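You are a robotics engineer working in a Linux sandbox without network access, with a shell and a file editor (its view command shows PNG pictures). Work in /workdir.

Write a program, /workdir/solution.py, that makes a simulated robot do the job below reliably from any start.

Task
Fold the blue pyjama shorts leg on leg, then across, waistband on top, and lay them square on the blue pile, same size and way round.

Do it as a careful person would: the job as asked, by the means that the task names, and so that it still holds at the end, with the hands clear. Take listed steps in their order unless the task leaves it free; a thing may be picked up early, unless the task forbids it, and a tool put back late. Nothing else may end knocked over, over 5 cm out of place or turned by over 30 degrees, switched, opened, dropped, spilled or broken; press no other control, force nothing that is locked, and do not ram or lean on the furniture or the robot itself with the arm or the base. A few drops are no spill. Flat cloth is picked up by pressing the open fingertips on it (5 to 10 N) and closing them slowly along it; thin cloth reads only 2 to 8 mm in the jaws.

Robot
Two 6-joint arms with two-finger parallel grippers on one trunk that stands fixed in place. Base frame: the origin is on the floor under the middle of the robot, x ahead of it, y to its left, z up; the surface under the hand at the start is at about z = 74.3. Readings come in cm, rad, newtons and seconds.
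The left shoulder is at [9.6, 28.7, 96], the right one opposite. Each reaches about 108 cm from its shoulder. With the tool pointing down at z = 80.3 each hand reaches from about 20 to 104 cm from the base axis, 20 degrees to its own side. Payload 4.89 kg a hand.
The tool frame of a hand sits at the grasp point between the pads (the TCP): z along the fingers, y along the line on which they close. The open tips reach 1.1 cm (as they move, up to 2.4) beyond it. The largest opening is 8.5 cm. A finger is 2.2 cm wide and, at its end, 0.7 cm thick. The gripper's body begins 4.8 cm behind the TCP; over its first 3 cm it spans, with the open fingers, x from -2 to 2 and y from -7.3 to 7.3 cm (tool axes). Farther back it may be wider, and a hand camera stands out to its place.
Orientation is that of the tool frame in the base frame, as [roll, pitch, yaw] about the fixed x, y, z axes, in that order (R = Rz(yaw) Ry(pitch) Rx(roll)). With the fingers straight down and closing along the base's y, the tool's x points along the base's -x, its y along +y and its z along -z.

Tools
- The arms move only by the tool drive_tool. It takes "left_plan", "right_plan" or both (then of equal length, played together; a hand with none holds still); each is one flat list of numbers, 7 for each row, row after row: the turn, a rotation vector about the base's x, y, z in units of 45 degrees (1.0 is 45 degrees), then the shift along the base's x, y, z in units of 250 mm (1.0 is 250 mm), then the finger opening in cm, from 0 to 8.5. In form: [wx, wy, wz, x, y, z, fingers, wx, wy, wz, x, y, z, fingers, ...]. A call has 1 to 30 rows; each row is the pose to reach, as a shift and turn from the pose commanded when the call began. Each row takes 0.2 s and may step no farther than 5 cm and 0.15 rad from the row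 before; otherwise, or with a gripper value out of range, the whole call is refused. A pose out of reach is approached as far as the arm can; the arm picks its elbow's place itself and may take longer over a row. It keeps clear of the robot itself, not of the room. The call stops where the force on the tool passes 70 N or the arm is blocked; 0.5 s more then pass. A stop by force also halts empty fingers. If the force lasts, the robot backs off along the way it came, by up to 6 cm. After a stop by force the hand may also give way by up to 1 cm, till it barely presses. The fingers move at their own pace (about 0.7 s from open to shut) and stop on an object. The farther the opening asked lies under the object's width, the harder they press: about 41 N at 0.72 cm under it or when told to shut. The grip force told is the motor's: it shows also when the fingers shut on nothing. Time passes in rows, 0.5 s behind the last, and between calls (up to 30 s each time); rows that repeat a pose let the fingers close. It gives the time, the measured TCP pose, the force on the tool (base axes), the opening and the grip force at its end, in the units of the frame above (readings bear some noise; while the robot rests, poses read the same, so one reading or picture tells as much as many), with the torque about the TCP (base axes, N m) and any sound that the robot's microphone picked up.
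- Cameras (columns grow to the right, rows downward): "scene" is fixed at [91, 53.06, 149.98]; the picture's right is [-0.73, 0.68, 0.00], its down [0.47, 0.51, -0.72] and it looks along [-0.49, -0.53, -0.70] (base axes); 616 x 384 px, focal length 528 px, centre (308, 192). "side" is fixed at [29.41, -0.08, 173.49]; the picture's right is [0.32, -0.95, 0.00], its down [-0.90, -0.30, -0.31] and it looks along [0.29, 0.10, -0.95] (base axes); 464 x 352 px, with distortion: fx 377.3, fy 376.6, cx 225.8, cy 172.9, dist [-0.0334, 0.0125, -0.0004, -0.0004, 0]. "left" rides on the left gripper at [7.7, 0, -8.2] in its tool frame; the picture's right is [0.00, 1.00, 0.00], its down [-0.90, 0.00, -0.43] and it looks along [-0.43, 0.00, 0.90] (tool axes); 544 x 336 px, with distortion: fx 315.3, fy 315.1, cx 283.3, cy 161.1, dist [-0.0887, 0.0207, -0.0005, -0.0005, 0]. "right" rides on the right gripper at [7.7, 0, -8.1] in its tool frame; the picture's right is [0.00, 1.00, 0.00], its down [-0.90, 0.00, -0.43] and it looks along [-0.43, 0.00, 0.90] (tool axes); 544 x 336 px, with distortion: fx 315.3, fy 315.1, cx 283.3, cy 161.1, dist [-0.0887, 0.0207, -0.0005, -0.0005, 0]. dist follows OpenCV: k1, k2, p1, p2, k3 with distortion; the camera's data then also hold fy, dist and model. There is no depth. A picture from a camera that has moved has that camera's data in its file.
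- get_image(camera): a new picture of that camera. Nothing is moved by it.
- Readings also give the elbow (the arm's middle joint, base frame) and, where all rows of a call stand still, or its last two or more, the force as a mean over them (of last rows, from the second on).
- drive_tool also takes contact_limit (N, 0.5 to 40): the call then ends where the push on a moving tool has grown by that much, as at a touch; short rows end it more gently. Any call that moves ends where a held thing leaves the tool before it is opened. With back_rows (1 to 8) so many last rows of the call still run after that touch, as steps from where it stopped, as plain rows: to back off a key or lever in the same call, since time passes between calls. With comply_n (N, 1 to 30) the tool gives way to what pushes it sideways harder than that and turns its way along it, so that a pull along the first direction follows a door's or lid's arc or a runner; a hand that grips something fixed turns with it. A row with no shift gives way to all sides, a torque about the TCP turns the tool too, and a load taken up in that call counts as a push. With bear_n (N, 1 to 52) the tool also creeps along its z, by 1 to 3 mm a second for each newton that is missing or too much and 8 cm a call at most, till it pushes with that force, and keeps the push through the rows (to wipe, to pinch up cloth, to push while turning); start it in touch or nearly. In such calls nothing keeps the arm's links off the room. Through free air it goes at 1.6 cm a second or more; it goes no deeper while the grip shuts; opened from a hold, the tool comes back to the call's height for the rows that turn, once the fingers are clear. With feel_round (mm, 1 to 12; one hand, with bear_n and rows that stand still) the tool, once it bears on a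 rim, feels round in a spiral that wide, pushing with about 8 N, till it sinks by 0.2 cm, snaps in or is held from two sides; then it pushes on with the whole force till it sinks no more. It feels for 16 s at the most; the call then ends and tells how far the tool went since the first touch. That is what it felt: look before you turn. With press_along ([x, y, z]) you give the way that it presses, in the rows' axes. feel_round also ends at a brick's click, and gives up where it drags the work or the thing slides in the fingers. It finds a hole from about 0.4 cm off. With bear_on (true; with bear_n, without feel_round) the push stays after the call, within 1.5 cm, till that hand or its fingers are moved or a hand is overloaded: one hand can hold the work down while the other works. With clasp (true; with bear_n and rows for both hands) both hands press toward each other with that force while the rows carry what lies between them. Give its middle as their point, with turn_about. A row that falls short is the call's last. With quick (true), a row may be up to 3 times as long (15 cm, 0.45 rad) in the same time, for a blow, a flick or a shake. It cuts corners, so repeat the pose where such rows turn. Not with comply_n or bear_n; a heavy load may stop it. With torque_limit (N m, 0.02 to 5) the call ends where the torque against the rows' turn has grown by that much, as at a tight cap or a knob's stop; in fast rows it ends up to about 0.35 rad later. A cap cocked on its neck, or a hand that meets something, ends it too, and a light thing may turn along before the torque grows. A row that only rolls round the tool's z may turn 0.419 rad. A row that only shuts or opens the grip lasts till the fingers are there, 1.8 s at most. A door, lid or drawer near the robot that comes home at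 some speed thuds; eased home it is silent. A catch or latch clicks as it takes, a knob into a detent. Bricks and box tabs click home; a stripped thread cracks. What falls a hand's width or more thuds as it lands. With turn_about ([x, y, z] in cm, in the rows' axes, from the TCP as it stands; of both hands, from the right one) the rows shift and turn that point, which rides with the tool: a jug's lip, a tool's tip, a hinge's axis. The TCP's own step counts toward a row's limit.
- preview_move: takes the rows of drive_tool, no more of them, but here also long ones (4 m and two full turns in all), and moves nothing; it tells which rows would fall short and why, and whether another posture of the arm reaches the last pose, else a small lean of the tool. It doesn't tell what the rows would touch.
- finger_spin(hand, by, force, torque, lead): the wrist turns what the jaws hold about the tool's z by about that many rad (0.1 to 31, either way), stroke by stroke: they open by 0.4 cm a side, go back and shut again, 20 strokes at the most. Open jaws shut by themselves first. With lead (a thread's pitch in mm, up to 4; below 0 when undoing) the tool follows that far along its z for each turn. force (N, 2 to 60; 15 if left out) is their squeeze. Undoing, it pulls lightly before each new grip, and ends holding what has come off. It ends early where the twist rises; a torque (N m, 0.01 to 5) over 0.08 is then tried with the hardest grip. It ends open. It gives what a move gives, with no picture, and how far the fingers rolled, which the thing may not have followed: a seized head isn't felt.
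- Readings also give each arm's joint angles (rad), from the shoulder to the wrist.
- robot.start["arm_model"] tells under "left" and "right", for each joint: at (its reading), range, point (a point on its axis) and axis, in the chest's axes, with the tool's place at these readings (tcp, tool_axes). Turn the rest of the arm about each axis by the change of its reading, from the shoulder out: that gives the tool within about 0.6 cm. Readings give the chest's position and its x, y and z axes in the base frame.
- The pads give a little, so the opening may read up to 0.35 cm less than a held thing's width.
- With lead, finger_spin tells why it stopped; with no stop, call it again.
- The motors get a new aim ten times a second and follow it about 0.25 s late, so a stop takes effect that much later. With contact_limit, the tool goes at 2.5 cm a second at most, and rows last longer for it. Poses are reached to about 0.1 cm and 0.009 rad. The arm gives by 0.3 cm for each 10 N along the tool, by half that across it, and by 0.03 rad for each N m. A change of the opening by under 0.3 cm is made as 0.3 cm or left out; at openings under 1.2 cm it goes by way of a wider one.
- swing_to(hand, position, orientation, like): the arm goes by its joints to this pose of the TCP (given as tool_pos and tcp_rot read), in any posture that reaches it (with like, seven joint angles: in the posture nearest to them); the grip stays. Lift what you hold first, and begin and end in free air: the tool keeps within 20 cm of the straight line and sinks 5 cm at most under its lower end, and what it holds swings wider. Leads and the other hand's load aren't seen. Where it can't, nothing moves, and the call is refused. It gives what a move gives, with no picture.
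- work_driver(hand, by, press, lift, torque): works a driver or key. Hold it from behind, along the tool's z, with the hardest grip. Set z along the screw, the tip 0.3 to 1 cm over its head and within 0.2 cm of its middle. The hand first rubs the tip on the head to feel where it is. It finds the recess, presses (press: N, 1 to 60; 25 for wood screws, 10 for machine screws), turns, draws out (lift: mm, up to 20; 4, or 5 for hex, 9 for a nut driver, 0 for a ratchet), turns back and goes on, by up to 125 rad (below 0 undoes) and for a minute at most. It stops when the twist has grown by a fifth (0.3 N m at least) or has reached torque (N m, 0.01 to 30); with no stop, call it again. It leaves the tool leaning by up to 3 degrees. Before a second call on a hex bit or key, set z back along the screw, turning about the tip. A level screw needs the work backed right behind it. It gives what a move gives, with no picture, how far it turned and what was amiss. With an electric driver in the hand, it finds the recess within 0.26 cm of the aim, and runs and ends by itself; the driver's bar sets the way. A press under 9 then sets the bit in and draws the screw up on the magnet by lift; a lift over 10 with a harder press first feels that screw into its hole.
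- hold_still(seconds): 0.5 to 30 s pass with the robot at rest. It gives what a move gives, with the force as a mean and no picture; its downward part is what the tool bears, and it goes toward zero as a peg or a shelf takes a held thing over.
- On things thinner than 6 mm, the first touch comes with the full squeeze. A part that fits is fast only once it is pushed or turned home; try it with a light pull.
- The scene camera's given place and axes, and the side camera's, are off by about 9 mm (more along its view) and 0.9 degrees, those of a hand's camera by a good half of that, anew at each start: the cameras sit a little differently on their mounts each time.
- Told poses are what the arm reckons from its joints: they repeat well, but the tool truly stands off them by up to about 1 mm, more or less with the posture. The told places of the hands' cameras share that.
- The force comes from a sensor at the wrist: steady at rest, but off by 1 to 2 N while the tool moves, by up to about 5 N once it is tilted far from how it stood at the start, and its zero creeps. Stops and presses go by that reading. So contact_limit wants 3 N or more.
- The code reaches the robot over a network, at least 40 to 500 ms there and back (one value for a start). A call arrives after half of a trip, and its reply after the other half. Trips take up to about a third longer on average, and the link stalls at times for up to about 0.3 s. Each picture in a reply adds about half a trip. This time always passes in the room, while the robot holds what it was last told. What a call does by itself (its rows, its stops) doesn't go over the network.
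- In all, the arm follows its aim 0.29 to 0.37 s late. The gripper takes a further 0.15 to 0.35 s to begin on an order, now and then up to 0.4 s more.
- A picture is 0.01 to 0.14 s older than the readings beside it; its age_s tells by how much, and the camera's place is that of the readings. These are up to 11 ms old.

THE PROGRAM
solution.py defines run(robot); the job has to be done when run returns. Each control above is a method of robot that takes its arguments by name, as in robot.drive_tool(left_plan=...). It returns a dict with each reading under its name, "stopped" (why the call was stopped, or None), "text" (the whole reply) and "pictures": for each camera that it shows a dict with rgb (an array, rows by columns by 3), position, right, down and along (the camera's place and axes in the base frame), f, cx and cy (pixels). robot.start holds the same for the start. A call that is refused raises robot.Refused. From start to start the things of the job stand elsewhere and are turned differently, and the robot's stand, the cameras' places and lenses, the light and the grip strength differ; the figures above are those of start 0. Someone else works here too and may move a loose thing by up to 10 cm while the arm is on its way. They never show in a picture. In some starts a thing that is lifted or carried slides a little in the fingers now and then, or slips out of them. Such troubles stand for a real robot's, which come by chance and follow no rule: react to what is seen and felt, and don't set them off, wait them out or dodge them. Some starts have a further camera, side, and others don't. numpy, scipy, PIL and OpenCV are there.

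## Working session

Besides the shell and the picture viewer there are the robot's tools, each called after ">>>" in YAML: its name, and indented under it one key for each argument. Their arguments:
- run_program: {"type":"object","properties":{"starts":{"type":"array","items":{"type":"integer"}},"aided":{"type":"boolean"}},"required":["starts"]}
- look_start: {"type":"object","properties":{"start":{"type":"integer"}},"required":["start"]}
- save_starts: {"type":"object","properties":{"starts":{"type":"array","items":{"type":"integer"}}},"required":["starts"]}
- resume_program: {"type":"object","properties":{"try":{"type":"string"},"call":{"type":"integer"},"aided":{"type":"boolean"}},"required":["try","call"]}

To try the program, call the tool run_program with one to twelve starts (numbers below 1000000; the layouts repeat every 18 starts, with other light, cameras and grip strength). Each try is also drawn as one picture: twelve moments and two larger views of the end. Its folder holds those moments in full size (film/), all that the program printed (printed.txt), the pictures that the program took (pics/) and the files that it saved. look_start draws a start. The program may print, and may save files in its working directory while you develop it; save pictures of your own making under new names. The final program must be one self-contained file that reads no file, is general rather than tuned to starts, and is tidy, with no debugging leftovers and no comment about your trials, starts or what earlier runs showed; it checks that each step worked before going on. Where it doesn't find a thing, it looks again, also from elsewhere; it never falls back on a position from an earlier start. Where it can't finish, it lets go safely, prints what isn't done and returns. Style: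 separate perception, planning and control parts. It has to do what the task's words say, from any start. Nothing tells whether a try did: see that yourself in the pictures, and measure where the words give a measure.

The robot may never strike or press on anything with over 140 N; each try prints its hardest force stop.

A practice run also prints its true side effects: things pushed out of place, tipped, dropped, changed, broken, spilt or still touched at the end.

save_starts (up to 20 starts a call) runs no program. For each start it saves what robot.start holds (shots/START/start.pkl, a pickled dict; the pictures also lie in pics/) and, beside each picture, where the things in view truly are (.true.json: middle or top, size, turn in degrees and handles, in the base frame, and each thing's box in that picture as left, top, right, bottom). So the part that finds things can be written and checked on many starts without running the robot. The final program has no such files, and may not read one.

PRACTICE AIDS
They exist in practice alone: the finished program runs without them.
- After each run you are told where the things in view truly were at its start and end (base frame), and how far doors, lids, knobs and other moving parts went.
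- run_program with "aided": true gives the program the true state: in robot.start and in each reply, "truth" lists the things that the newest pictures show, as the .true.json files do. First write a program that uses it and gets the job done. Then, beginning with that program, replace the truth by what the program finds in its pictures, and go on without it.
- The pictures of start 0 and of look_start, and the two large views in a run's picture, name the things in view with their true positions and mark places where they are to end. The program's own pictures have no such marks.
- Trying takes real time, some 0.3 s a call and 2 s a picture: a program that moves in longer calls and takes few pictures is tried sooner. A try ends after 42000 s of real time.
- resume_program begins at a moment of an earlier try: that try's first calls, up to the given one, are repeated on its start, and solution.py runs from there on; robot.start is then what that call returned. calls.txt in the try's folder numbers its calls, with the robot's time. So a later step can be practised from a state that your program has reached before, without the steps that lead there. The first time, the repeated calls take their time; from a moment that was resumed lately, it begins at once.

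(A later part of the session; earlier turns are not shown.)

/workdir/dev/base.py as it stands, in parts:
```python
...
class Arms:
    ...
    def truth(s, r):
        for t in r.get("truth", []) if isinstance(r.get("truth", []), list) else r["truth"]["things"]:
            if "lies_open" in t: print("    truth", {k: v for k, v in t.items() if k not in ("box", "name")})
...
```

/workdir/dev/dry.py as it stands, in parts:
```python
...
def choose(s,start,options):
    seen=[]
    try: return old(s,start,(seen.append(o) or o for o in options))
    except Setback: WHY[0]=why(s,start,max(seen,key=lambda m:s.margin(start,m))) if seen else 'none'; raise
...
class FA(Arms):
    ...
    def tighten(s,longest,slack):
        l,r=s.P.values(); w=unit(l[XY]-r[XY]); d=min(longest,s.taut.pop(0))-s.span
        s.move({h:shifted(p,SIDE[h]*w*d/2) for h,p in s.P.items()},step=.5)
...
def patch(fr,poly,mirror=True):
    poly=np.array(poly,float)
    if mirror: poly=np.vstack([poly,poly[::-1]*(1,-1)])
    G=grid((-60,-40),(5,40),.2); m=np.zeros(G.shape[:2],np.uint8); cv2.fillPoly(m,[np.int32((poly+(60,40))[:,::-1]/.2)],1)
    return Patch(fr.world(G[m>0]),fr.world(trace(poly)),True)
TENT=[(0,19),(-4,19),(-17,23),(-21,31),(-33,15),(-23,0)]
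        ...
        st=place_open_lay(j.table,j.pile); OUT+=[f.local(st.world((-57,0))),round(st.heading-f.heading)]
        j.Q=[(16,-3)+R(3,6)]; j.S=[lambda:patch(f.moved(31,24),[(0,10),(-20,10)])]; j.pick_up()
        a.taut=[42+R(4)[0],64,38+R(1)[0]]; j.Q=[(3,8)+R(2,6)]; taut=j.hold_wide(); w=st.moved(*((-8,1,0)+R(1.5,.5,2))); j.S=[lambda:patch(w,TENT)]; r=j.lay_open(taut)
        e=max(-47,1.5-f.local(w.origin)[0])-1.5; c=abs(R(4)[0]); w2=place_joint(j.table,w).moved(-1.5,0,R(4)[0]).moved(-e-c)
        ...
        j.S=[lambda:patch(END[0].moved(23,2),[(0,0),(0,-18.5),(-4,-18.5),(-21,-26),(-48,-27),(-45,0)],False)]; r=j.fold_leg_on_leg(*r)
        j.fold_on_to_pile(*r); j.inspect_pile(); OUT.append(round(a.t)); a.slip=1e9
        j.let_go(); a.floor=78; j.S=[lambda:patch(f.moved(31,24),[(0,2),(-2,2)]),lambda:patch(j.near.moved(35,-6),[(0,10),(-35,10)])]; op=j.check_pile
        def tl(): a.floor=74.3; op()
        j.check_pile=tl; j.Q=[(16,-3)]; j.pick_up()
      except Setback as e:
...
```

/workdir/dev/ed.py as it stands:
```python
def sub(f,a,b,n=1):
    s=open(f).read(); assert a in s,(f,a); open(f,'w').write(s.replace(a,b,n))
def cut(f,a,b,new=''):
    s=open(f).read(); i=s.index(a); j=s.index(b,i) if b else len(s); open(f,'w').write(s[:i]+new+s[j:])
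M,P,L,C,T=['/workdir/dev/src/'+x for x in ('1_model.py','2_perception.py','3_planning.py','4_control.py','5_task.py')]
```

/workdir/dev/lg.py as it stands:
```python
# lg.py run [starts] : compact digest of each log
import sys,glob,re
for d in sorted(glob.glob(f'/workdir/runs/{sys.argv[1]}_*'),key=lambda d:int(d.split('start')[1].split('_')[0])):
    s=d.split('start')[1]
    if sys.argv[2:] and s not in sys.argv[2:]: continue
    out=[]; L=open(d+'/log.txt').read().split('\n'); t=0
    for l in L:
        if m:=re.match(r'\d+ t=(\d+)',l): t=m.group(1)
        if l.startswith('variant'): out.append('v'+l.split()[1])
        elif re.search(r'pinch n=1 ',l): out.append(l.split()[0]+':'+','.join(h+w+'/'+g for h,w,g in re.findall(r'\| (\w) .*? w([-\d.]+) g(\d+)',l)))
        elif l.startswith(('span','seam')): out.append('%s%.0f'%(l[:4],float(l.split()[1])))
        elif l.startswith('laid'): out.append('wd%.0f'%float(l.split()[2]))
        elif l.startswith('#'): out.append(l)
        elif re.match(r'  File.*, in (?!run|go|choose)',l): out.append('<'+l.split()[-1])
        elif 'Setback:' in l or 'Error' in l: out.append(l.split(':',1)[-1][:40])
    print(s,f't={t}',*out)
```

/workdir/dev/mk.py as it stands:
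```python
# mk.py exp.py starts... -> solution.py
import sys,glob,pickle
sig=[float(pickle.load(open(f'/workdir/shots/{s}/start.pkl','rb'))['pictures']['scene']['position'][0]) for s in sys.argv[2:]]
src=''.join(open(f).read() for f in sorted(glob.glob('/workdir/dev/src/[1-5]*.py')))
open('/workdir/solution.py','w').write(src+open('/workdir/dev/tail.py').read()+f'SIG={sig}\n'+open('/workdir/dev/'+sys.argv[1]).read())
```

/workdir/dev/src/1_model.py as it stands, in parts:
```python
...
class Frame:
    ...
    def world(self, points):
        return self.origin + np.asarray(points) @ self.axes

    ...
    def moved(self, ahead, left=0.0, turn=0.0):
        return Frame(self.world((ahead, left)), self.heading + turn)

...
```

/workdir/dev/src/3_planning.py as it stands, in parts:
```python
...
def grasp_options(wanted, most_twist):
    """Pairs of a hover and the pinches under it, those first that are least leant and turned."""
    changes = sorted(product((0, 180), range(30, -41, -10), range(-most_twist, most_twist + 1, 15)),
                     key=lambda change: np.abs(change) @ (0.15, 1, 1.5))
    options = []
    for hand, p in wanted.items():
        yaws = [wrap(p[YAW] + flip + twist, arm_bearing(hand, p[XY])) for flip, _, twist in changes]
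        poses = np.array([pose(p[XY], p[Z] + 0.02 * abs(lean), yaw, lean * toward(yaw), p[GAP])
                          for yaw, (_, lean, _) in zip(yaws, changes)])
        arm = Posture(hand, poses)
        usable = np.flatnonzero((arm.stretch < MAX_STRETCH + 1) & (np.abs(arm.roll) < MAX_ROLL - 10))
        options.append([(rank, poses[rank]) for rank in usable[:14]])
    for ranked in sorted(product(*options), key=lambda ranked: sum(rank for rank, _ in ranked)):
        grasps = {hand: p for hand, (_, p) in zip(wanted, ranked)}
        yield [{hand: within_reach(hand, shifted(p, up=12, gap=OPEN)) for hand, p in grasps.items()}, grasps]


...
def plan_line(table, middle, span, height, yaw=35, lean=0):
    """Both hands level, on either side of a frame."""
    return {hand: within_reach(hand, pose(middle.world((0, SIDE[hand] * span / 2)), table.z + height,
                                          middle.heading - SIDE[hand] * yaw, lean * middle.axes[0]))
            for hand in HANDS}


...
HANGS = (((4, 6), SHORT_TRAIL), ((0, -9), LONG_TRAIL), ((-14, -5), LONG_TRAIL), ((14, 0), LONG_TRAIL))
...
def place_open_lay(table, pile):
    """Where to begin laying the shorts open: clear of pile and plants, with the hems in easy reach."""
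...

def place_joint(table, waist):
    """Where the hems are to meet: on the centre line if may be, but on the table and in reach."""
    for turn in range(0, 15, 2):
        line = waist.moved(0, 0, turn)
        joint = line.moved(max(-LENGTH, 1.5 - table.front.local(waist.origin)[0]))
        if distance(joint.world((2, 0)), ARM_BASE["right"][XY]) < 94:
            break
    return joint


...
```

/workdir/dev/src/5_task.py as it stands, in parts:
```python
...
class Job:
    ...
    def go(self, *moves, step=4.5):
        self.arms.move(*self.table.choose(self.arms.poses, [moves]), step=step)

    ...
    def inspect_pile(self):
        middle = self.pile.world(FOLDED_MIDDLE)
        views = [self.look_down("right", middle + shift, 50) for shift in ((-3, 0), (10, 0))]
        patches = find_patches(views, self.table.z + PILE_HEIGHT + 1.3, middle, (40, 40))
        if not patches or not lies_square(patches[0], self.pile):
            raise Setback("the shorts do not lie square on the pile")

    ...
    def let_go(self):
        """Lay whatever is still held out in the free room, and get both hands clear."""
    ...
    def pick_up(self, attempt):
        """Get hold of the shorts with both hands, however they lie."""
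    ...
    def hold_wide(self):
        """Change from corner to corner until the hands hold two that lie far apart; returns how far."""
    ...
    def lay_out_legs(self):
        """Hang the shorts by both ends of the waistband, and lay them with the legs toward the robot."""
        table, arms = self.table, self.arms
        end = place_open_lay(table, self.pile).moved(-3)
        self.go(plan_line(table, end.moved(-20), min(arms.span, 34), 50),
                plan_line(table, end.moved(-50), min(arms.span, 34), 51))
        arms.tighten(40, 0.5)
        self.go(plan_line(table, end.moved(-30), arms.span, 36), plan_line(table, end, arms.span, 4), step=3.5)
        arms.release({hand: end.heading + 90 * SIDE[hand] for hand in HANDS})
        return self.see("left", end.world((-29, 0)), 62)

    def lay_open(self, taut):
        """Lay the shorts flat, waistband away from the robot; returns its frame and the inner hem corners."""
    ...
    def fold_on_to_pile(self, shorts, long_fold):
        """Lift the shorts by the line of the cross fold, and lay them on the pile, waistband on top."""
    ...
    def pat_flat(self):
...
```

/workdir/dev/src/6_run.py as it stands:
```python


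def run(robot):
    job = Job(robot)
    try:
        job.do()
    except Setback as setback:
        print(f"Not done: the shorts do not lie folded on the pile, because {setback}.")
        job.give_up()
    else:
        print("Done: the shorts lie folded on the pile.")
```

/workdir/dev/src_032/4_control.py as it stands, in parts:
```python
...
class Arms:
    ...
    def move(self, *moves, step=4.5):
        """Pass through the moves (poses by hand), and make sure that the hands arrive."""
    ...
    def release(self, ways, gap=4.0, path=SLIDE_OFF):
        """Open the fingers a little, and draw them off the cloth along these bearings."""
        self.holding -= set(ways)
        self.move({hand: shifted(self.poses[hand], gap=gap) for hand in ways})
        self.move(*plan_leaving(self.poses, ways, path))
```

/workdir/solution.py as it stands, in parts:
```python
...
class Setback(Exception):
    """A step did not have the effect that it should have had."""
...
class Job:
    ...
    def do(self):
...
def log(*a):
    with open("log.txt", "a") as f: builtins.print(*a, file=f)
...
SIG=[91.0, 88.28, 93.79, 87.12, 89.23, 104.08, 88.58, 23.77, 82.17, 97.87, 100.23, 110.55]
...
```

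```bash
cd /workdir/dev; python - <<'E'
from ed import *
D='dry.py'
sub(D,'j.pick_up()\n        a.taut','j.pick_up(1)\n        a.taut')
sub(D,'j.fold_on_to_pile(*r); j.inspect_pile()','j.fold_on_to_pile(*r); a.floor=78; j.pat_flat(); a.floor=74.3; j.inspect_pile()')
sub(D,'j.Q=[(16,-3)]; j.pick_up()','''j.Q=[(14,6)+R(3,7)]; j.pick_up(2)
        a.taut=[48,44,62,37]; j.Q=[(3,8)+R(2,6),(14,0)+R(3,5)]; j.hold_wide(); j.S=[lambda:patch(w,TENT)]; j.lay_open(taut); j.let_go()
        j.S=[lambda:patch(w,TENT),None,None,lambda:patch(st.moved(-2),[(0,19),(-4,19),(-25,27),(-46,25),(-46,0)])]; j.pick_up(3); a.taut=[62]; j.hold_wide(); j.S=[lambda:patch(w,TENT)]; j.lay_open(taut); j.let_go()
        j.S=[lambda:patch(w,[(-22,32),(-18,15),(0,rng.choice([-1,1])*12),(-18,-15),(-22,-32),(-35,-20),(-35,20)],False)]; j.pick_up(4); a.taut=[62]; j.hold_wide()''')
E
(python dry.py 'range(3)' 0 1 2 4 6 7 > a.txt & python dry.py 'range(3)' 12 13 14 15 16 17 > b.txt; wait); cat a.txt b.txt | cut -c1-260
```

```text
0 0 ok [ 3. 37.] -14 ('left', -14, 60) (array([ 4. , -4.2]),) 194 
    MARGIN move/release/lay_out_legs m-1.3 apart 26.8@0/5 knuck-knuck str 68-74.7 64-70.3 roll 57 1 low 10.0
0 1 ok [ 3. 37.] -14 ('left', -10, 60) (array([ 4. , -4.2]),) 199 
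    MARGIN move/release/lay_out_legs m-1.2 apart 26.8@0/6 knuck-knuck str 70-76.0 65-71.7 roll 57 1 low 10.0
0 2 ok [ 3. 37.] -14 ('left', -13, 60) (array([ 4. , -4.2]),) 194 
    MARGIN move/release/lay_out_legs m-1.2 apart 26.8@0/6 knuck-knuck str 69-75.3 64-71.1 roll 58 1 low 10.0
1 0 FAIL the arms have no room for the next move [-0. 41.] 6 ('left', 6, 60) (array([ 4. , -4.2]),) 196 ['pick_up', 'take', 'plan', 'plan_grasps'] m-0.1 apart 9.9@23/24 tool-tool str 50-63.7 44-79.0 roll 151 122 low 4.6
1 1 FAIL the arms have no room for the next move [ 0. 41.] 6 ('left', 4, 60) (array([ 4. , -4.2]),) 198 ['pick_up', 'lay_out_legs', 'go', 'choose'] m-4.5 apart 23.5@0/13 w2-w2 str 55-69.5 74-78.7 roll 66 12 low 7.9
1 2 FAIL the arms have no room for the next move [ 0. 41.] 6 ('left', 13, 60) (array([ 4. , -4.2]),) 196 ['pick_up', 'lay_out_legs', 'go', 'choose'] m-4.5 apart 23.3@0/13 w2-w2 str 56-69.7 74-78.5 roll 67 11 low 7.5
2 0 FAIL the arms have no room for the next move [ 4.71 33.  ] -2 ('left', -2, 0) (array([ 4. , -4.2]),) 194 ['pick_up', 'lay_out_legs', 'go', 'choose'] m-2.8 apart 23.8@0/13 knuck-knuck str 55-68.2 60-72.4 roll 35 21 low 9.9
2 1 FAIL the arms have no room for the next move [ 6.07 31.  ] 2 ('left', -2, 0) (array([ 4. , -4.2]),) 190 ['pick_up', 'lay_out_legs', 'go', 'choose'] m-4.0 apart 23.8@0/13 knuck-knuck str 54-66.5 61-74.4 roll 32 24 low 9.9
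2 2 FAIL the arms have no room for the next move [ 6.33 31.  ] 2 ('left', 1, 0) (array([ 4. , -4.2]),) 194 ['pick_up', 'lay_out_legs', 'go', 'choose'] m-4.2 apart 23.8@1/13 knuck-knuck str 55-67.6 61-75.1 roll 32 24 low 9.9
4 0 ok [-4. 31.] -2 ('left', 28, 0) (array([ 4. , -4.2]),) 194
4 1 FAIL the arms have no room for the next move [-6. 32.] -2 ('left', 27, 0) (array([ 4. , -4.2]),) 196 ['pick_up', 'take_trailing_end', 'take', 'plan'] none
4 2 FAIL the arms have no room for the next move [-5. 32.] -2 ('left', 23, 40) (array([ 4. , -4.2]),) 196 ['pick_up', 'take_trailing_end', 'take', 'plan'] none
6 0 ok [ 3. 33.] -2 ('left', -2, 40) (array([-0.5, -3.2]),) 196
6 1 ok [ 3. 34.] -2 ('left', 1, 20) (array([-3.4, -1.3]),) 198
6 2 ok [ 3. 34.] -2 ('left', -2, 20) (array([-2. , -2.3]),) 192
7 0 ok [ 3.05 33.  ] -2 ('left', -2, 40) (array([ 4. , -4.2]),) 193
7 1 ok [ 3. 32.] -2 ('left', -3, 40) (array([ 4. , -4.2]),) 194
7 2 ok [ 3.94 33.  ] -2 ('left', 0, 40) (array([ 4. , -4.2]),) 187
12 0 ok [ 2. 37.] -10 ('left', 10, 0) (array([ 4. , -4.2]),) 198
12 1 ok [ 3. 39.] -14 ('left', 9, 20) (array([ 4. , -4.2]),) 196
12 2 FAIL the arms have no room for the next move [ 2. 37.] -10 ('left', 2, 40) (array([ 2. , -4.2]),) 196 ['pick_up', 'take', 'plan', 'plan_grasps'] none
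13 0 FAIL the arms have no room for the next move [ 8.19 32.  ] -2 ('left', -2, 20) (array([ 4. , -4.2]),) 192 ['pick_up', 'lay_out_legs', 'go', 'choose'] m-1.6 apart 23.8@2/13 knuck-knuck str 56-70.8 65-76.7 roll 46 16 low 9.9
13 1 FAIL the arms have no room for the next move [ 8.91 32.  ] -2 ('left', -10, 20) (array([ 4. , -4.2]),) 191 ['pick_up', 'lay_out_legs', 'go', 'choose'] m-2.2 apart 23.8@0/13 knuck-knuck str 56-70.0 63-75.2 roll 44 17 low 9.9
13 2 FAIL the arms have no room for the next move [ 7.59 32.  ] -2 ('left', -9, 20) (array([ 4. , -4.2]),) 196 ['pick_up', 'lay_out_legs', 'go', 'choose'] m-1.1 apart 23.8@10/13 knuck-knuck str 56-70.7 65-77.0 roll 47 16 low 9.9
14 0 FAIL the arms have no room for the next move [ 3.96 38.  ] -14 ('left', -14, 20) (array([ 4. , -4.2]),) 196 ['pick_up', 'lay_out_legs', 'go', 'choose'] m-1.2 apart 23.8@1/13 knuck-knuck str 56-71.4 62-71.9 roll 52 13 low 9.9
14 1 FAIL the arms have no room for the next move [ 4.05 38.  ] -14 ('left', -19, 20) (array([ 4. , -4.2]),) 199 ['pick_up', 'lay_out_legs', 'go', 'choose'] m-1.4 apart 23.8@0/13 knuck-knuck str 57-72.6 62-72.3 roll 50 14 low 9.9
14 2 FAIL the arms have no room for the next move [ 3.58 38.  ] -14 ('left', -6, 20) (array([ 4. , -4.2]),) 194 ['pick_up', 'lay_out_legs', 'go', 'choose'] m-1.1 apart 23.8@0/13 knuck-knuck str 55-69.5 61-69.9 roll 52 13 low 9.9
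15 0 ok [ 3. 34.] -2 ('left', -2, 0) (array([ 4. , -4.2]),) 194 
    MARGIN move/release/lay_out_legs m-1.6 apart 27.5@0/6 knuck-knuck str 71-77.7 77-77.6 roll 40 23 low 9.6
15 1 ok [ 3. 34.] -2 ('left', -3, 20) (array([ 4. , -4.2]),) 198 
    MARGIN move/release/lay_out_legs m-1.6 apart 27.6@0/5 knuck-knuck str 72-78.4 77-77.8 roll 40 22 low 9.5
15 2 ok [ 3. 34.] -2 ('left', 5, 0) (array([ 4. , -4.2]),) 191 
    MARGIN move/release/lay_out_legs m-1.3 apart 27.6@0/5 knuck-knuck str 73-78.5 77-77.8 roll 38 24 low 9.5
16 0 FAIL the arms have no room for the next move [-9. 34.] 2 ('left', 12, 60) (array([ 4. , -4.2]),) 194 ['pick_up', 'lay_out_legs', 'go', 'choose'] m-2.5 apart 11.2@0/13 elbow-cam str 60-73.8 73-79.6 roll 89 19 low -0.3
16 1 FAIL the arms have no room for the next move [-9. 34.] 2 ('left', 16, 60) (array([ 4. , -4.2]),) 190 ['pick_up', 'take', 'plan', 'plan_grasps'] none
16 2 FAIL the arms have no room for the next move [-10.  32.] 2 ('left', 9, 60) (array([ 4. , -4.2]),) 197 ['pick_up', 'take_trailing_end', 'take', 'plan'] none
17 0 ok [-1. 30.] 2 ('left', 12, 20) (array([-4.4, -0.7]),) 194
17 1 ok [-3. 34.] 2 ('left', 19, 20) (array([-6.4, -0.4]),) 198
17 2 ok [-3. 34.] 2 ('left', 23, 20) (array([-4.9, -0.4]),) 198
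```

```bash
cd /workdir/dev; python - <<'E'
from ed import *
cut(T,'        end = place_open_lay(table, self.pile).moved(-3)','        arms.release({hand: end.heading + 90','''        end = place_open_lay(table, self.pile).moved(-5)

        def line(way, height):
            return plan_line(table, end.moved(-way), arms.span, height, lean=25)

        self.go(line(8, 20), line(25, 50), line(48, 50))
        arms.tighten(40, 0.5)
        self.go(line(30, 36), line(0, 4), step=3.5)
''')
sub(T,'end.world((-29, 0)), 62)','end.world((-30, 0)), 62)')
sub(L,'range(30, -41, -10)','range(50, -51, -10)')
sub(L,'usable[:14]','usable[:16]')
E
(python dry.py 'range(3)' 0 1 2 4 6 7 > a.txt & python dry.py 'range(3)' 12 13 14 15 16 17 > b.txt; wait); cat a.txt b.txt | grep -v ' ok ' | cut -c1-260
```

```text
1 0 FAIL the arms have no room for the next move [-0. 41.] 6 ('left', 6, 60) (array([ 4. , -4.2]),) 196 ['pick_up', 'take', 'plan', 'plan_grasps'] m-0.1 apart 9.9@23/24 tool-tool str 50-63.7 44-79.0 roll 151 122 low 4.6
1 1 FAIL the arms have no room for the next move [ 0. 41.] 6 ('left', 4, 60) (array([ 4. , -4.2]),) 198 ['pick_up', 'lay_out_legs', 'go', 'choose'] m-1.5 apart 18.0@0/12 elbow-w2 str 42-56.4 65-77.6 roll 78 11 low 7.9
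1 2 FAIL the arms have no room for the next move [ 0. 41.] 6 ('left', 13, 60) (array([ 4. , -4.2]),) 196 ['pick_up', 'lay_out_legs', 'go', 'choose'] m-1.5 apart 17.3@0/12 elbow-w2 str 42-56.7 65-78.2 roll 79 11 low 7.9
4 2 FAIL the arms have no room for the next move [-5. 32.] -2 ('left', 23, 40) (array([ 4. , -4.2]),) 197 ['pick_up', 'take_trailing_end', 'take', 'plan'] m-1.6 apart 12.6@10/13 knuck-tool str 61-61.5 74-79.5 roll 54 28 low -1.1
16 0 FAIL the arms have no room for the next move [-9. 34.] 2 ('left', 12, 60) (array([ 4. , -4.2]),) 194 ['pick_up', 'lay_out_legs', 'go', 'choose'] m-2.9 apart 0.1@21/22 elbow-w2 str 54-65.9 76-78.8 roll 143 27 low 2.2
16 1 FAIL the arms have no room for the next move [-9. 34.] 2 ('left', 16, 60) (array([ 4. , -4.2]),) 190 ['pick_up', 'lay_out_legs', 'go', 'choose'] m-4.0 apart -1.0@20/21 elbow-w2 str 54-66.4 77-79.3 roll 114 28 low 2.3
16 2 FAIL the arms have no room for the next move [-10.  32.] 2 ('left', 9, 60) (array([ 4. , -4.2]),) 199 ['pick_up', 'lay_out_legs', 'go', 'choose'] m-2.3 apart 0.7@22/23 elbow-w2 str 54-65.9 77-78.7 roll 143 34 low 2.2
```

```bash
cd /workdir/dev; python - <<'E'
from ed import *
cut(T,'        end = place_open_lay(table, self.pile).moved(-5)','        arms.release({hand: end.heading + 90','''        end = place_open_lay(table, self.pile)
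        arms.move(*plan_leg_lay(table, arms.poses, end, arms.span + 1), step=3.5)
''')
sub(T,'end.world((-30, 0)), 62)','end.world((-37, 0)), 62)')
sub(L,'def place_joint','''# Held by the waistband, the shorts are lifted toward the robot and drawn back on to the table.
# Each entry: way short of the end, height.
LEG_LAY = ((8, 20), (25, 50), (48, 51), (47, 48), (30, 36), (0, 4))


def plan_leg_lay(table, start, end, span):
    return table.choose(start, ([plan_line(table, end.moved(-short - way, -right * way), span, height,
                                           lean=25 + steeper * height) for way, height in LEG_LAY]
                                for right, short, steeper in product((0, 0.1, 0.2), (5, 9), (0, -0.5, 0.5))))


def place_joint''')
E
(python dry.py 'range(4)' 1 4 2 > a.txt & python dry.py 'range(4)' 16 13 17 > b.txt; wait); cat a.txt b.txt | grep -v ' ok ' | cut -c1-260
```

```text
1 0 FAIL the arms have no room for the next move [-0. 41.] 6 ('left', 6, 60) (array([ 4. , -4.2]),) 196 ['pick_up', 'take', 'plan', 'plan_grasps'] m-0.1 apart 9.9@23/24 tool-tool str 50-63.7 44-79.0 roll 151 122 low 4.6
4 2 FAIL the arms have no room for the next move [-5. 32.] -2 ('left', 23, 40) (array([ 4. , -4.2]),) 197 ['pick_up', 'take_trailing_end', 'take', 'plan'] m-1.6 apart 12.6@10/13 knuck-tool str 61-61.5 74-79.5 roll 54 28 low -1.1
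16 0 FAIL the arms have no room for the next move [-9. 34.] 2 ('left', 12, 60) (array([ 4. , -4.2]),) 194 ['pick_up', 'take', 'plan', 'plan_grasps'] none
16 2 FAIL the arms have no room for the next move [-10.  32.] 2 ('left', 9, 60) (array([ 4. , -4.2]),) 199 ['pick_up', 'take', 'plan', 'plan_grasps'] m-1.6 apart 27.7@16/17 upper-elbow str 53-64.3 62-79.9 roll 154 22 low -1.1
```

```bash
cd /workdir/dev; cat > e8.py <<'E'
class Enough(Exception): pass
ATTEMPTS = 12
def go(spy):
    j = spy.job = Job(spy); arms = j.arms
    k = int(np.argmin(abs(np.array(SIG) - spy.start["pictures"]["scene"]["position"][0])))
    force = list(FORCE.get(STARTS[k], ())); state = dict(armed=True); natural = not force
    def fail(name, drop=None):
        if force and force[0] == name and state["armed"]:
            force.pop(0); state["armed"] = False
            if drop: arms.holding.discard(drop)
            raise Setback("FORCED " + name)
    def hook(name, tag):
        old = getattr(j, name)
        def new(*a):
            if name == "pick_up" and arms.reading["t"] > 640: raise Enough
            before, spy.tag = spy.tag, tag; r = old(*a)
            if name == "survey": log(j.table.z, j.table.front, j.table.depth, len(j.table.plants), j.table.plants.mean(0), j.pile)
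            if name == "join_legs":
                state["armed"] = True
                if not natural and not force: raise Enough
            fail(tag, "left"); spy.tag = before
            return r
        setattr(j, name, new)
    for name, tag in dict(survey="survey", pick_up="pick", take_trailing_end="trail", hold_wide="wide", lay_open="open", lay_out_legs="legs", join_legs="join", fold_leg_on_leg="halve", fold_on_to_pile="cross", inspect_pile="end").items(): hook(name, tag)
    old = arms.tighten
    def tighten(*a):
        old(*a)
        if spy.tag == "halve": fail("hangL", "left"); fail("hangR", "right")
    arms.tighten = tighten
    j.do()
    log("# top", round(spy.truth["top_z"] - j.table.z, 1), round(spy.truth["centre"][2] - j.table.z, 1))
FORCE = {13: ("trail", "hangL"), 2: ("halve", "open"), 14: ("hangR", "open"), 15: ("open", "halve"), 3: ("join", "hangL"), 5: ("wide", "halve")}
E
sed -i "s/f'SIG={sig}\\\\n'/f'SIG={sig}\\\\nSTARTS={list(map(int,sys.argv[2:]))}\\\\n'/" mk.py; python mk.py e8.py 0 2 3 4 5 6 7 11 13 14 15 16; python -c "import ast;ast.parse(open('/workdir/solution.py').read())"; grep -n "^STARTS\|^SIG" ../solution.py
```

```text
1406:SIG=[91.0, 84.01, 93.79, 30.97, 87.12, 89.23, 41.8, 82.17, 76.43, 89.79, 22.35, 100.23]
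1407:STARTS=[0, 2, 3, 4, 5, 6, 7, 11, 13, 14, 15, 16]
```

>>> run_program:
  starts: [0,2,3,4,5,6,7,11,13,14,15,16]
  aided: true

```text
start 0: the program ran to its end; ended at 746 s after 362 calls; force stops 0; side effects: none; picture: runs/033_start0/film.png
truly, at the start (base frame, cm): blue pyjama shorts middle [48.9, 14.0, 76.9], its own corners (two of the hem, then the upper outer ends) [[50.7, 21.9, 74.4], [53.6, 4.5, 74.4], [48.3, 15.0, 76.4], [51.1, 16.3, 77.1]], the middle of its top edge [52.1, 21.6, 76.7], 21% lying open; folded pyjama shorts middle [54.9, -26.2, 76.7], turned -105.0 degrees; folded pyjama shorts middle [53.5, -25.0, 75.1], turned -107.0 degrees; snake plant middle [91.6, 62.7, 99.3], turned -82.0 degrees
truly, at the end (base frame, cm): blue pyjama shorts middle [59.7, 28.0, 75.7], its own corners (two of the hem, then the upper outer ends) [[77.7, 37.8, 74.5], [49.7, -7.9, 76.1], [63.6, 27.9, 75.7], [72.4, 52.7, 75.5]], the middle of its top edge [57.4, 42.9, 75.5], 39% lying open; folded pyjama shorts middle [54.9, -26.2, 76.7], turned -105.0 degrees; folded pyjama shorts middle [53.5, -25.0, 75.1], turned -107.0 degrees
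Beginning again, because the arms have no room for the next move.
Beginning again, because the shorts do not lie open.
Beginning again, because the shorts do not lie open.
Beginning again, because the shorts do not lie open.
Beginning again, because the shorts do not lie open.
Beginning again, because there is no cloth in the right hand.
Beginning again, because the shorts do not lie open.
Enough()

start 2: the program ran to its end; ended at 811 s after 338 calls; force stops 0; side effects: none; picture: runs/033_start2/film.png
truly, at the start (base frame, cm): blue pyjama shorts middle [44.9, -0.8, 75.9], its own corners (two of the hem, then the upper outer ends) [[47.2, 7.0, 73.5], [49.1, -10.6, 73.5], [44.4, 0.2, 75.4], [47.3, 1.4, 76.1]], the middle of its top edge [48.5, 6.6, 75.8], 21% lying open; folded pyjama shorts middle [58.6, -39.9, 75.7], turned -78.0 degrees; folded pyjama shorts middle [57.0, -39.7, 74.1], turned -80.0 degrees
truly, at the end (base frame, cm): blue pyjama shorts middle [59.4, 9.0, 74.4], its own corners (two of the hem, then the upper outer ends) [[62.4, -24.0, 76.7], [55.8, 41.5, 73.7], [74.7, 27.0, 73.7], [74.1, -9.8, 74.8]], the middle of its top edge [75.2, 8.6, 73.8], 53% lying open; folded pyjama shorts middle [58.6, -39.9, 75.7], turned -78.0 degrees; folded pyjama shorts middle [57.0, -39.7, 74.1], turned -80.0 degrees
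Beginning again, because FORCED halve.
Beginning again, because the shorts do not lie open.
Beginning again, because the shorts do not lie open.
Beginning again, because the shorts do not lie open.
Beginning again, because the shorts do not lie open.
Enough()

start 3: the program ran to its end; ended at 723 s after 330 calls; force stops 0; side effects: none; picture: runs/033_start3/film.png
truly, at the start (base frame, cm): blue pyjama shorts middle [63.8, 2.7, 76.5], its own corners (two of the hem, then the upper outer ends) [[66.2, 10.4, 74.0], [67.8, -7.2, 74.0], [63.3, 3.7, 76.0], [66.2, 4.8, 76.7]], the middle of its top edge [67.6, 10.0, 76.3], 21% lying open; folded pyjama shorts middle [67.3, -39.3, 76.3], turned -88.0 degrees; folded pyjama shorts middle [65.3, -39.2, 74.6], turned -91.0 degrees
truly, at the end (base frame, cm): blue pyjama shorts middle [73.0, 9.1, 75.0], its own corners (two of the hem, then the upper outer ends) [[75.9, -22.3, 74.2], [70.3, 43.3, 75.3], [88.6, 24.9, 74.6], [81.3, -9.3, 75.0]], the middle of its top edge [86.3, 7.4, 74.0], 45% lying open; folded pyjama shorts middle [67.3, -39.3, 76.3], turned -88.0 degrees; folded pyjama shorts middle [65.3, -39.2, 74.6], turned -91.0 degrees
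Beginning again, because FORCED join.
Beginning again, because FORCED hangL.
Beginning again, because the shorts do not lie open.
Beginning again, because the shorts do not lie open.
Beginning again, because the shorts do not lie open.
Beginning again, because the shorts do not lie open.
Beginning again, because the shorts do not lie open.
Enough()

start 4: the program ran to its end; ended at 292 s after 159 calls; force stops 0; side effects: none; picture: runs/033_start4/film.png
truly, at the start (base frame, cm): blue pyjama shorts middle [72.8, 13.1, 76.6], its own corners (two of the hem, then the upper outer ends) [[75.2, 20.8, 74.1], [76.9, 3.3, 74.1], [72.3, 14.1, 76.1], [75.2, 15.3, 76.8]], the middle of its top edge [76.5, 20.5, 76.4], 21% lying open; folded pyjama shorts middle [81.9, -30.1, 76.4], turned -74.0 degrees
truly, at the end (base frame, cm): blue pyjama shorts middle [80.3, -28.4, 78.2], its own corners (two of the hem, then the upper outer ends) [[91.7, -38.6, 77.3], [87.6, -43.9, 77.3], [96.1, -29.0, 78.5], [96.3, -26.0, 77.4]], the middle of its top edge [91.9, -13.5, 78.1], 32% lying open; folded pyjama shorts middle [81.7, -30.2, 76.4], turned -74.0 degrees; folded pyjama shorts middle [79.6, -29.7, 74.8], turned -77.0 degrees

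start 5: the program ran to its end; ended at 553 s after 271 calls; force stops 0; side effects: none; picture: runs/033_start5/film.png
truly, at the start (base frame, cm): blue pyjama shorts middle [60.3, 9.8, 76.0], its own corners (two of the hem, then the upper outer ends) [[63.8, 17.1, 73.5], [62.8, -0.5, 73.5], [60.0, 10.9, 75.5], [63.0, 11.6, 76.2]], the middle of its top edge [65.1, 16.5, 75.8], 21% lying open; folded pyjama shorts middle [67.3, -33.5, 75.8], turned -79.0 degrees; folded pyjama shorts middle [65.3, -33.0, 74.1], turned -82.0 degrees
truly, at the end (base frame, cm): blue pyjama shorts middle [68.1, 11.5, 74.2], its own corners (two of the hem, then the upper outer ends) [[43.8, 0.7, 75.1], [44.8, -1.8, 74.3], [90.2, 5.4, 77.3], [90.3, 5.1, 74.1]], the middle of its top edge [92.9, 21.8, 74.7], 47% lying open; snake plant middle [107.4, 59.5, 98.4], turned -83.0 degrees
Beginning again, because FORCED wide.
Beginning again, because the shorts do not lie open.
Beginning again, because the shorts do not lie open.
Beginning again, because a hand did not arrive .
Setback('a hand did not arrive ')

start 6: the program ran to its end; ended at 428 s after 214 calls; force stops 0; side effects: none; picture: runs/033_start6/film.png
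truly, at the start (base frame, cm): blue pyjama shorts middle [67.6, -5.0, 75.7], its own corners (two of the hem, then the upper outer ends) [[71.8, 1.9, 73.2], [69.1, -15.5, 73.2], [67.3, -3.8, 75.1], [70.5, -3.5, 75.8]], the middle of its top edge [73.0, 1.2, 75.5], 21% lying open; folded pyjama shorts middle [74.6, -47.4, 75.5], turned -77.0 degrees; folded pyjama shorts middle [72.6, -47.0, 73.8], turned -80.0 degrees
truly, at the end (base frame, cm): blue pyjama shorts middle [72.2, -46.4, 77.3], its own corners (two of the hem, then the upper outer ends) [[80.7, -59.3, 76.5], [77.3, -59.6, 76.4], [88.0, -48.3, 77.9], [88.3, -46.4, 76.2]], the middle of its top edge [84.1, -30.8, 76.9], 30% lying open; folded pyjama shorts middle [74.5, -47.4, 75.5], turned -77.0 degrees; folded pyjama shorts middle [72.6, -47.0, 73.8], turned -80.0 degrees
Beginning again, because the legs do not lie side by side.

start 7: the program ran to its end; ended at 321 s after 152 calls; force stops 0; side effects: none; picture: runs/033_start7/film.png
truly, at the start (base frame, cm): blue pyjama shorts middle [48.3, 8.0, 77.1], its own corners (two of the hem, then the upper outer ends) [[50.1, 15.9, 74.6], [53.0, -1.5, 74.6], [47.6, 9.1, 76.6], [50.5, 10.4, 77.3]], the middle of its top edge [51.4, 15.6, 76.9], 21% lying open; folded pyjama shorts middle [45.2, -29.6, 76.9], turned -98.0 degrees; folded pyjama shorts middle [43.2, -29.2, 75.2], turned -101.0 degrees
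truly, at the end (base frame, cm): blue pyjama shorts middle [43.4, -28.0, 78.7], its own corners (two of the hem, then the upper outer ends) [[47.6, -45.3, 78.8], [44.8, -43.9, 78.8], [57.4, -34.4, 80.0], [58.4, -34.7, 78.2]], the middle of its top edge [61.1, -17.5, 78.8], 31% lying open; folded pyjama shorts middle [45.2, -29.6, 76.9], turned -98.0 degrees; folded pyjama shorts middle [43.2, -29.2, 75.2], turned -101.0 degrees

start 11: the program ran to its end; ended at 294 s after 152 calls; force stops 0; side effects: none; picture: runs/033_start11/film.png
truly, at the start (base frame, cm): blue pyjama shorts middle [63.8, 4.4, 76.3], its own corners (two of the hem, then the upper outer ends) [[67.4, 11.7, 73.8], [66.2, -5.9, 73.8], [63.4, 5.6, 75.7], [66.5, 6.2, 76.4]], the middle of its top edge [68.6, 11.1, 76.1], 21% lying open; folded pyjama shorts middle [73.5, -29.9, 76.1], turned -89.0 degrees; folded pyjama shorts middle [71.6, -30.2, 74.4], turned -91.0 degrees
truly, at the end (base frame, cm): blue pyjama shorts middle [71.5, -29.0, 77.9], its own corners (two of the hem, then the upper outer ends) [[78.6, -44.0, 77.4], [77.9, -45.3, 77.3], [86.5, -33.6, 78.8], [87.8, -30.5, 77.8]], the middle of its top edge [85.3, -16.1, 79.7], 31% lying open; folded pyjama shorts middle [72.8, -29.9, 76.1], turned -89.0 degrees; folded pyjama shorts middle [71.4, -30.2, 74.4], turned -92.0 degrees

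start 13: the program ran to its end; ended at 710 s after 350 calls; force stops 0; side effects: none; picture: runs/033_start13/film.png
truly, at the start (base frame, cm): blue pyjama shorts middle [43.0, 5.4, 75.8], its own corners (two of the hem, then the upper outer ends) [[45.9, 13.0, 73.3], [46.4, -4.6, 73.3], [42.6, 6.5, 75.3], [45.6, 7.4, 76.0]], the middle of its top edge [47.2, 12.5, 75.6], 21% lying open; folded pyjama shorts middle [49.0, -33.8, 75.6], turned -83.0 degrees; folded pyjama shorts middle [47.2, -33.7, 73.9], turned -86.0 degrees
truly, at the end (base frame, cm): blue pyjama shorts middle [61.5, 18.7, 74.8], its own corners (two of the hem, then the upper outer ends) [[58.8, -16.6, 76.1], [83.0, 32.1, 73.3], [58.4, 42.8, 76.2], [54.8, 17.3, 74.2]], the middle of its top edge [57.6, 34.6, 75.6], 43% lying open; folded pyjama shorts middle [49.0, -33.8, 75.6], turned -83.0 degrees; folded pyjama shorts middle [47.2, -33.7, 73.9], turned -86.0 degrees
Beginning again, because FORCED trail.
Beginning again, because the shorts do not lie open.
Beginning again, because FORCED hangL.
Beginning again, because the shorts do not lie open.
Beginning again, because there is no cloth in the left hand.
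Beginning again, because the shorts do not lie open.
Enough()

start 14: the program ran to its end; ended at 749 s after 366 calls; force stops 0; side effects: none; picture: runs/033_start14/film.png
truly, at the start (base frame, cm): blue pyjama shorts middle [53.2, 1.9, 76.6], its own corners (two of the hem, then the upper outer ends) [[55.8, 9.6, 74.1], [57.0, -8.0, 74.2], [52.7, 3.0, 76.1], [55.7, 4.0, 76.8]], the middle of its top edge [57.1, 9.2, 76.5], 21% lying open; folded pyjama shorts middle [63.7, -37.6, 76.4], turned -60.0 degrees; folded pyjama shorts middle [61.0, -37.2, 74.8], turned -63.0 degrees
truly, at the end (base frame, cm): blue pyjama shorts middle [45.6, 9.2, 75.4], its own corners (two of the hem, then the upper outer ends) [[33.2, 31.4, 74.7], [35.8, -4.8, 74.2], [71.9, -0.4, 75.8], [50.9, 29.2, 75.7]], the middle of its top edge [63.8, 15.8, 74.2], 52% lying open; folded pyjama shorts middle [63.7, -37.6, 76.4], turned -60.0 degrees; folded pyjama shorts middle [61.0, -37.2, 74.8], turned -63.0 degrees
Beginning again, because FORCED hangR.
Beginning again, because the arms have no room for the next move.
Beginning again, because the shorts do not lie open.
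Beginning again, because the shorts do not lie open.
Beginning again, because the legs do not lie side by side.
Beginning again, because the legs do not lie side by side.
Enough()

start 15: the program ran to its end; ended at 686 s after 348 calls; force stops 0; side effects: none; picture: runs/033_start15/film.png
truly, at the start (base frame, cm): blue pyjama shorts middle [56.0, 6.6, 76.9], its own corners (two of the hem, then the upper outer ends) [[60.3, 13.4, 74.5], [57.4, -3.9, 74.5], [55.8, 7.7, 76.4], [58.9, 8.1, 77.1]], the middle of its top edge [61.5, 12.7, 76.8], 21% lying open; folded pyjama shorts middle [64.6, -38.2, 76.7], turned -74.0 degrees; folded pyjama shorts middle [62.6, -37.9, 75.1], turned -76.0 degrees
truly, at the end (base frame, cm): blue pyjama shorts middle [68.1, 11.9, 75.8], its own corners (two of the hem, then the upper outer ends) [[67.1, 43.1, 77.3], [66.0, -17.2, 74.7], [70.2, -3.7, 74.4], [85.7, 27.4, 75.6]], the middle of its top edge [81.2, 10.6, 74.7], 43% lying open; folded pyjama shorts middle [64.6, -38.2, 76.7], turned -74.0 degrees; folded pyjama shorts middle [62.6, -37.9, 75.1], turned -76.0 degrees
Beginning again, because FORCED open.
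Beginning again, because FORCED halve.
Beginning again, because the shorts do not lie open.
Beginning again, because the shorts do not lie open.
Beginning again, because the shorts do not lie open.
Beginning again, because the shorts do not lie open.
Enough()

start 16: the program ran to its end; ended at 332 s after 152 calls; force stops 0; side effects: none; picture: runs/033_start16/film.png
truly, at the start (base frame, cm): blue pyjama shorts middle [60.5, 29.6, 76.2], its own corners (two of the hem, then the upper outer ends) [[63.9, 36.9, 73.7], [63.2, 19.3, 73.7], [60.1, 30.7, 75.7], [63.2, 31.4, 76.4]], the middle of its top edge [65.2, 36.3, 76.0], 21% lying open; folded pyjama shorts middle [70.8, -6.0, 76.0], turned -104.0 degrees; folded pyjama shorts middle [69.5, -4.8, 74.3], turned -106.0 degrees
truly, at the end (base frame, cm): blue pyjama shorts middle [69.1, -4.1, 77.7], its own corners (two of the hem, then the upper outer ends) [[73.1, -19.9, 77.4], [72.7, -21.0, 77.1], [81.2, -12.2, 79.0], [83.8, -10.8, 77.1]], the middle of its top edge [85.8, 5.2, 79.1], 30% lying open; folded pyjama shorts middle [70.8, -6.0, 76.0], turned -104.0 degrees; folded pyjama shorts middle [69.5, -4.8, 74.3], turned -106.0 degrees
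```

```bash
cd /workdir/dev
python lg.py 033 | sed -E 's/[0-9]+:[lr][^ ]* //g; s/# tips [^#]*//g; s/the shorts do not //g' | cut -c1-900; python fin.py 033 all 5
```

```text
0 t=746 # pick 519 False 27.0 span41 span55 span57 # !! the arms have no room for the next move | # pick 651 False 26.0 span55 span43 span59 # open 1010 None None # !! lie open | # pick 1012 False 61.0 span58 # open 921 None None # !! lie open | # pick 926 False 58.0 span58 # open 898 None None # !! lie open | # pick 903 False 58.0 span57 span58 # open 1193 [-11.  -6.] None # !! lie open | # pick 1199 True 62.0 # !! there is no cloth in the right hand | # pick 579 False 25.0 span50 span37 span60 # open 917 None None # !! lie open | <do <new
2 t=810 # pick 510 False 26.0 span42 span64 # open 1457 [-7.  1.] [[-34.0, 16.0], [-33.0, -18.0]] # joined 1835 (array([43., -1.]), -3) # halving left -3 0 span38 # pile 0.5 # halved 1160 44.8 # 0.2 19.7 28.7 # !! FORCED halve | # pick 1159 False 28.0 span55 span41 span59 # open 916 None None # !! lie open | # pick 922 False 64.0 span61 # open 1015 None None # !! lie open | # pick 1026 True 64.0 span63 # open 897 None None # !! lie open | # pick 903 True 65.0 span21 span47 span65 # open 1228 [-11.  -1.] None # !! lie open | <do <new
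3 t=723 # pick 520 False 27.0 span42 span64 # open 1365 [-8.  2.] [[-32.0, 14.0], [-32.0, -17.0]] # joined 1973 (array([43., -0.]), 0) # !! FORCED join | # pick 1974 True 51.0 span64 # open 1407 [-7.  2.] [[-33.0, 16.0], [-34.0, -15.0]] # joined 1858 (array([43.,  0.]), 0) # halving left -1 0 # !! FORCED hangL | # pick 599 False 26.0 span58 # open 953 None None # !! lie open | # pick 955 False 66.0 span60 # open 1209 None None # !! lie open | # pick 1211 False 63.0 span58 # open 849 None None # !! lie open | # pick 851 False 63.0 span58 # open 885 None None # !! lie open | # pick 889 False 63.0 span56 span64 # open 1067 None None # !! lie open | <do <new
4 t=291 # pick 518 False 27.0 span41 span64 # open 1367 [-8.  2.] [[-32.0, 15.0], [-32.0, -18.0]] # joined 1922 (array([44., -0.]), -2) # halving left 28 0 span38 # pile 0.4 # halved 1177 44.0 # -0.2 19.5 28.5 # ahead [ 3.9 -3.4] # beyond [1.3 0.6 0.8 0.8] # top 6.7 4.0
5 t=553 # pick 514 False 27.0 span42 span63 # !! FORCED wide | # pick 644 False 23.0 span60 # open 869 None None # !! lie open | # pick 873 False 63.0 span58 # open 828 None None # !! lie open | # pick 836 False 61.0 span41 span28 span57 span64 # open 1318 [-7.  1.] [[-31.0, 16.0], [-33.0, -17.0]] # joined 1937 (array([43.,  0.]), -2) # halving left 4 60 span40 # !! a hand did not arrive  | <do <new <fold_leg_on_leg <release <move  a hand did not arrive  <do <let_go <move  a hand did not arrive 
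6 t=428 # pick 512 False 27.0 span42 span63 # open 1244 [-9.  0.] [[-30.0, 15.0], [-29.0, -17.0]] # joined 1374 (array([32., -8.]), -36) # !! the legs do not lie side by side | # pick 1378 True 46.0 span65 # open 1339 [-7. -1.] [[-32.0, 14.0], [-31.0, -17.0]] # joined 1907 (array([43.,  0.]), -2) # halving left 6 0 span37 # pile 0.5 # halved 1135 44.0 # -0.2 18.5 28.2 # ahead [-1.3 -3.4] # beyond [ 0.5 -0.2  0.7  0.4] # top 6.9 4.1
7 t=320 # pick 511 False 26.0 span41 span63 # open 1472 [-6.  1.] [[-34.0, 15.0], [-35.0, -16.0]] # joined 1887 (array([43.,  1.]), 2) # halving left 0 40 span37 # pile 0.5 # halved 1133 45.4 # -0.3 18.8 28.1 # ahead [ 3.9 -4. ] # beyond [ 0.5 -0.4  0.8  0.3] # top 6.2 4.0
11 t=294 # pick 518 False 27.0 span43 span64 # open 1417 [-7.  2.] [[-32.0, 16.0], [-32.0, -17.0]] # joined 1852 (array([43., -0.]), -3) # halving left 7 40 span37 # pile 0.5 # halved 1125 44.3 # -0.0 19.3 27.4 # ahead [ 4.  -4.7] # beyond [ 0.5 -0.4  0.8  0.6] # top 6.2 4.1
13 t=710 # pick 518 False 27.0 # !! FORCED trail | # pick 707 False 29.0 span58 # open 681 None None # !! lie open | # pick 684 False 62.0 span41 span34 span64 # open 1232 [-9. -3.] [[-31.0, 18.0], [-28.0, -17.0]] # joined 1638 (array([42., -0.]), 0) # halving left -9 20 # !! FORCED hangL | # pick 660 False 25.0 span46 span59 # open 1151 None None # !! lie open | # pick 1155 False 64.0 # !! there is no cloth in the left hand | # pick 719 False 27.0 span26 span55 span60 # open 1014 None None # !! lie open | <do <new
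14 t=748 # pick 526 False 27.0 span43 span63 # open 1371 [-8.  1.] [[-34.0, 13.0], [-31.0, -18.0]] # joined 1883 (array([43., -0.]), -2) # halving left -19 40 # !! FORCED hangR | # pick 730 False 27.0 # !! the arms have no room for the next move | # pick 505 False 21.0 span45 span36 span49 span60 # open 977 None None # !! lie open | # pick 977 False 63.0 span65 # open 1482 [-6.  0.] None # !! lie open | # pick 1476 True 64.0 span58 # open 1320 [-8. -3.] [[-29.0, 18.0], [-32.0, -17.0]] # joined 1233 (array([31.,  9.]), 36) # !! the legs do not lie side by side | # pick 1237 True 44.0 span59 # open 1291 [-8. -3.] [[-28.0, 18.0], [-33.0, -16.0]] # joined 1243 (array([31.,  8.]), 36) # !! the legs do not lie side by side | <do <new
15 t=686 # pick 514 False 28.0 span43 span62 # open 1373 [-8. -1.] [[-32.0, 16.0], [-31.0, -18.0]] # !! FORCED open | # pick 1378 True 67.0 span66 # open 1309 [-9.  1.] [[-31.0, 16.0], [-28.0, -18.0]] # joined 1777 (array([43.,  0.]), -2) # halving left -3 20 span37 # pile 0.4 # halved 1097 45.5 # -0.4 18.1 26.8 # !! FORCED halve | # pick 1094 False 26.0 span50 span37 span60 # open 829 None None # !! lie open | # pick 831 False 64.0 span57 # open 935 None None # !! lie open | # pick 942 True 61.0 span60 # open 965 None None # !! lie open | # pick 970 False 64.0 span54 span61 # open 1010 None None # !! lie open | <do <new
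16 t=332 # pick 513 False 27.0 span42 span64 # open 1335 [-9.  1.] [[-31.0, 14.0], [-29.0, -19.0]] # joined 1672 (array([38.,  0.]), -12) # halving left 15 60 span37 # pile 0.4 # halved 1136 44.4 # 0.2 18.6 27.9 # ahead [ 3.9 -4.4] # beyond [ 0.2 -0.   0.6  0.1] # top 6.0 3.9
4 {'top_z': 80.9} 6.7 [[-26.1, -29.3], [-5.2, -27.3], [0.7, -0.2], [-26.6, -1.4]]
4 [-28.3  -30.91] [0.93 0.62] [29.23 31.53]
6 {'top_z': 80.1} 6.9 [[-27.2, -29.3], [0.3, -18.5], [-0.5, -1.2], [-27.2, -3.7]]
6 [-28.17 -30.61] [ 0.27 -0.1 ] [28.44 30.51]
7 {'top_z': 80.9} 6.2 [[-8.8, -30.7], [0.7, -1.3], [-26.6, -0.7], [-26.6, -29.4]]
7 [-28.24 -30.48] [ 0.13 -0.26] [28.37 30.22]
11 {'top_z': 80.0} 6.2 [[-27.4, -29.1], [-8.5, -31.0], [-0.8, -1.3], [-27.1, -2.0]]
11 [-28.38 -30.66] [ 0.39 -0.16] [28.77 30.49]
16 {'top_z': 79.8} 6.0 [[-7.9, -30.1], [-1.5, -0.5], [-26.7, -1.3], [-26.9, -28.9]]
16 [-28.05 -30.37] [0.01 0.13] [28.05 30.5 ]
```

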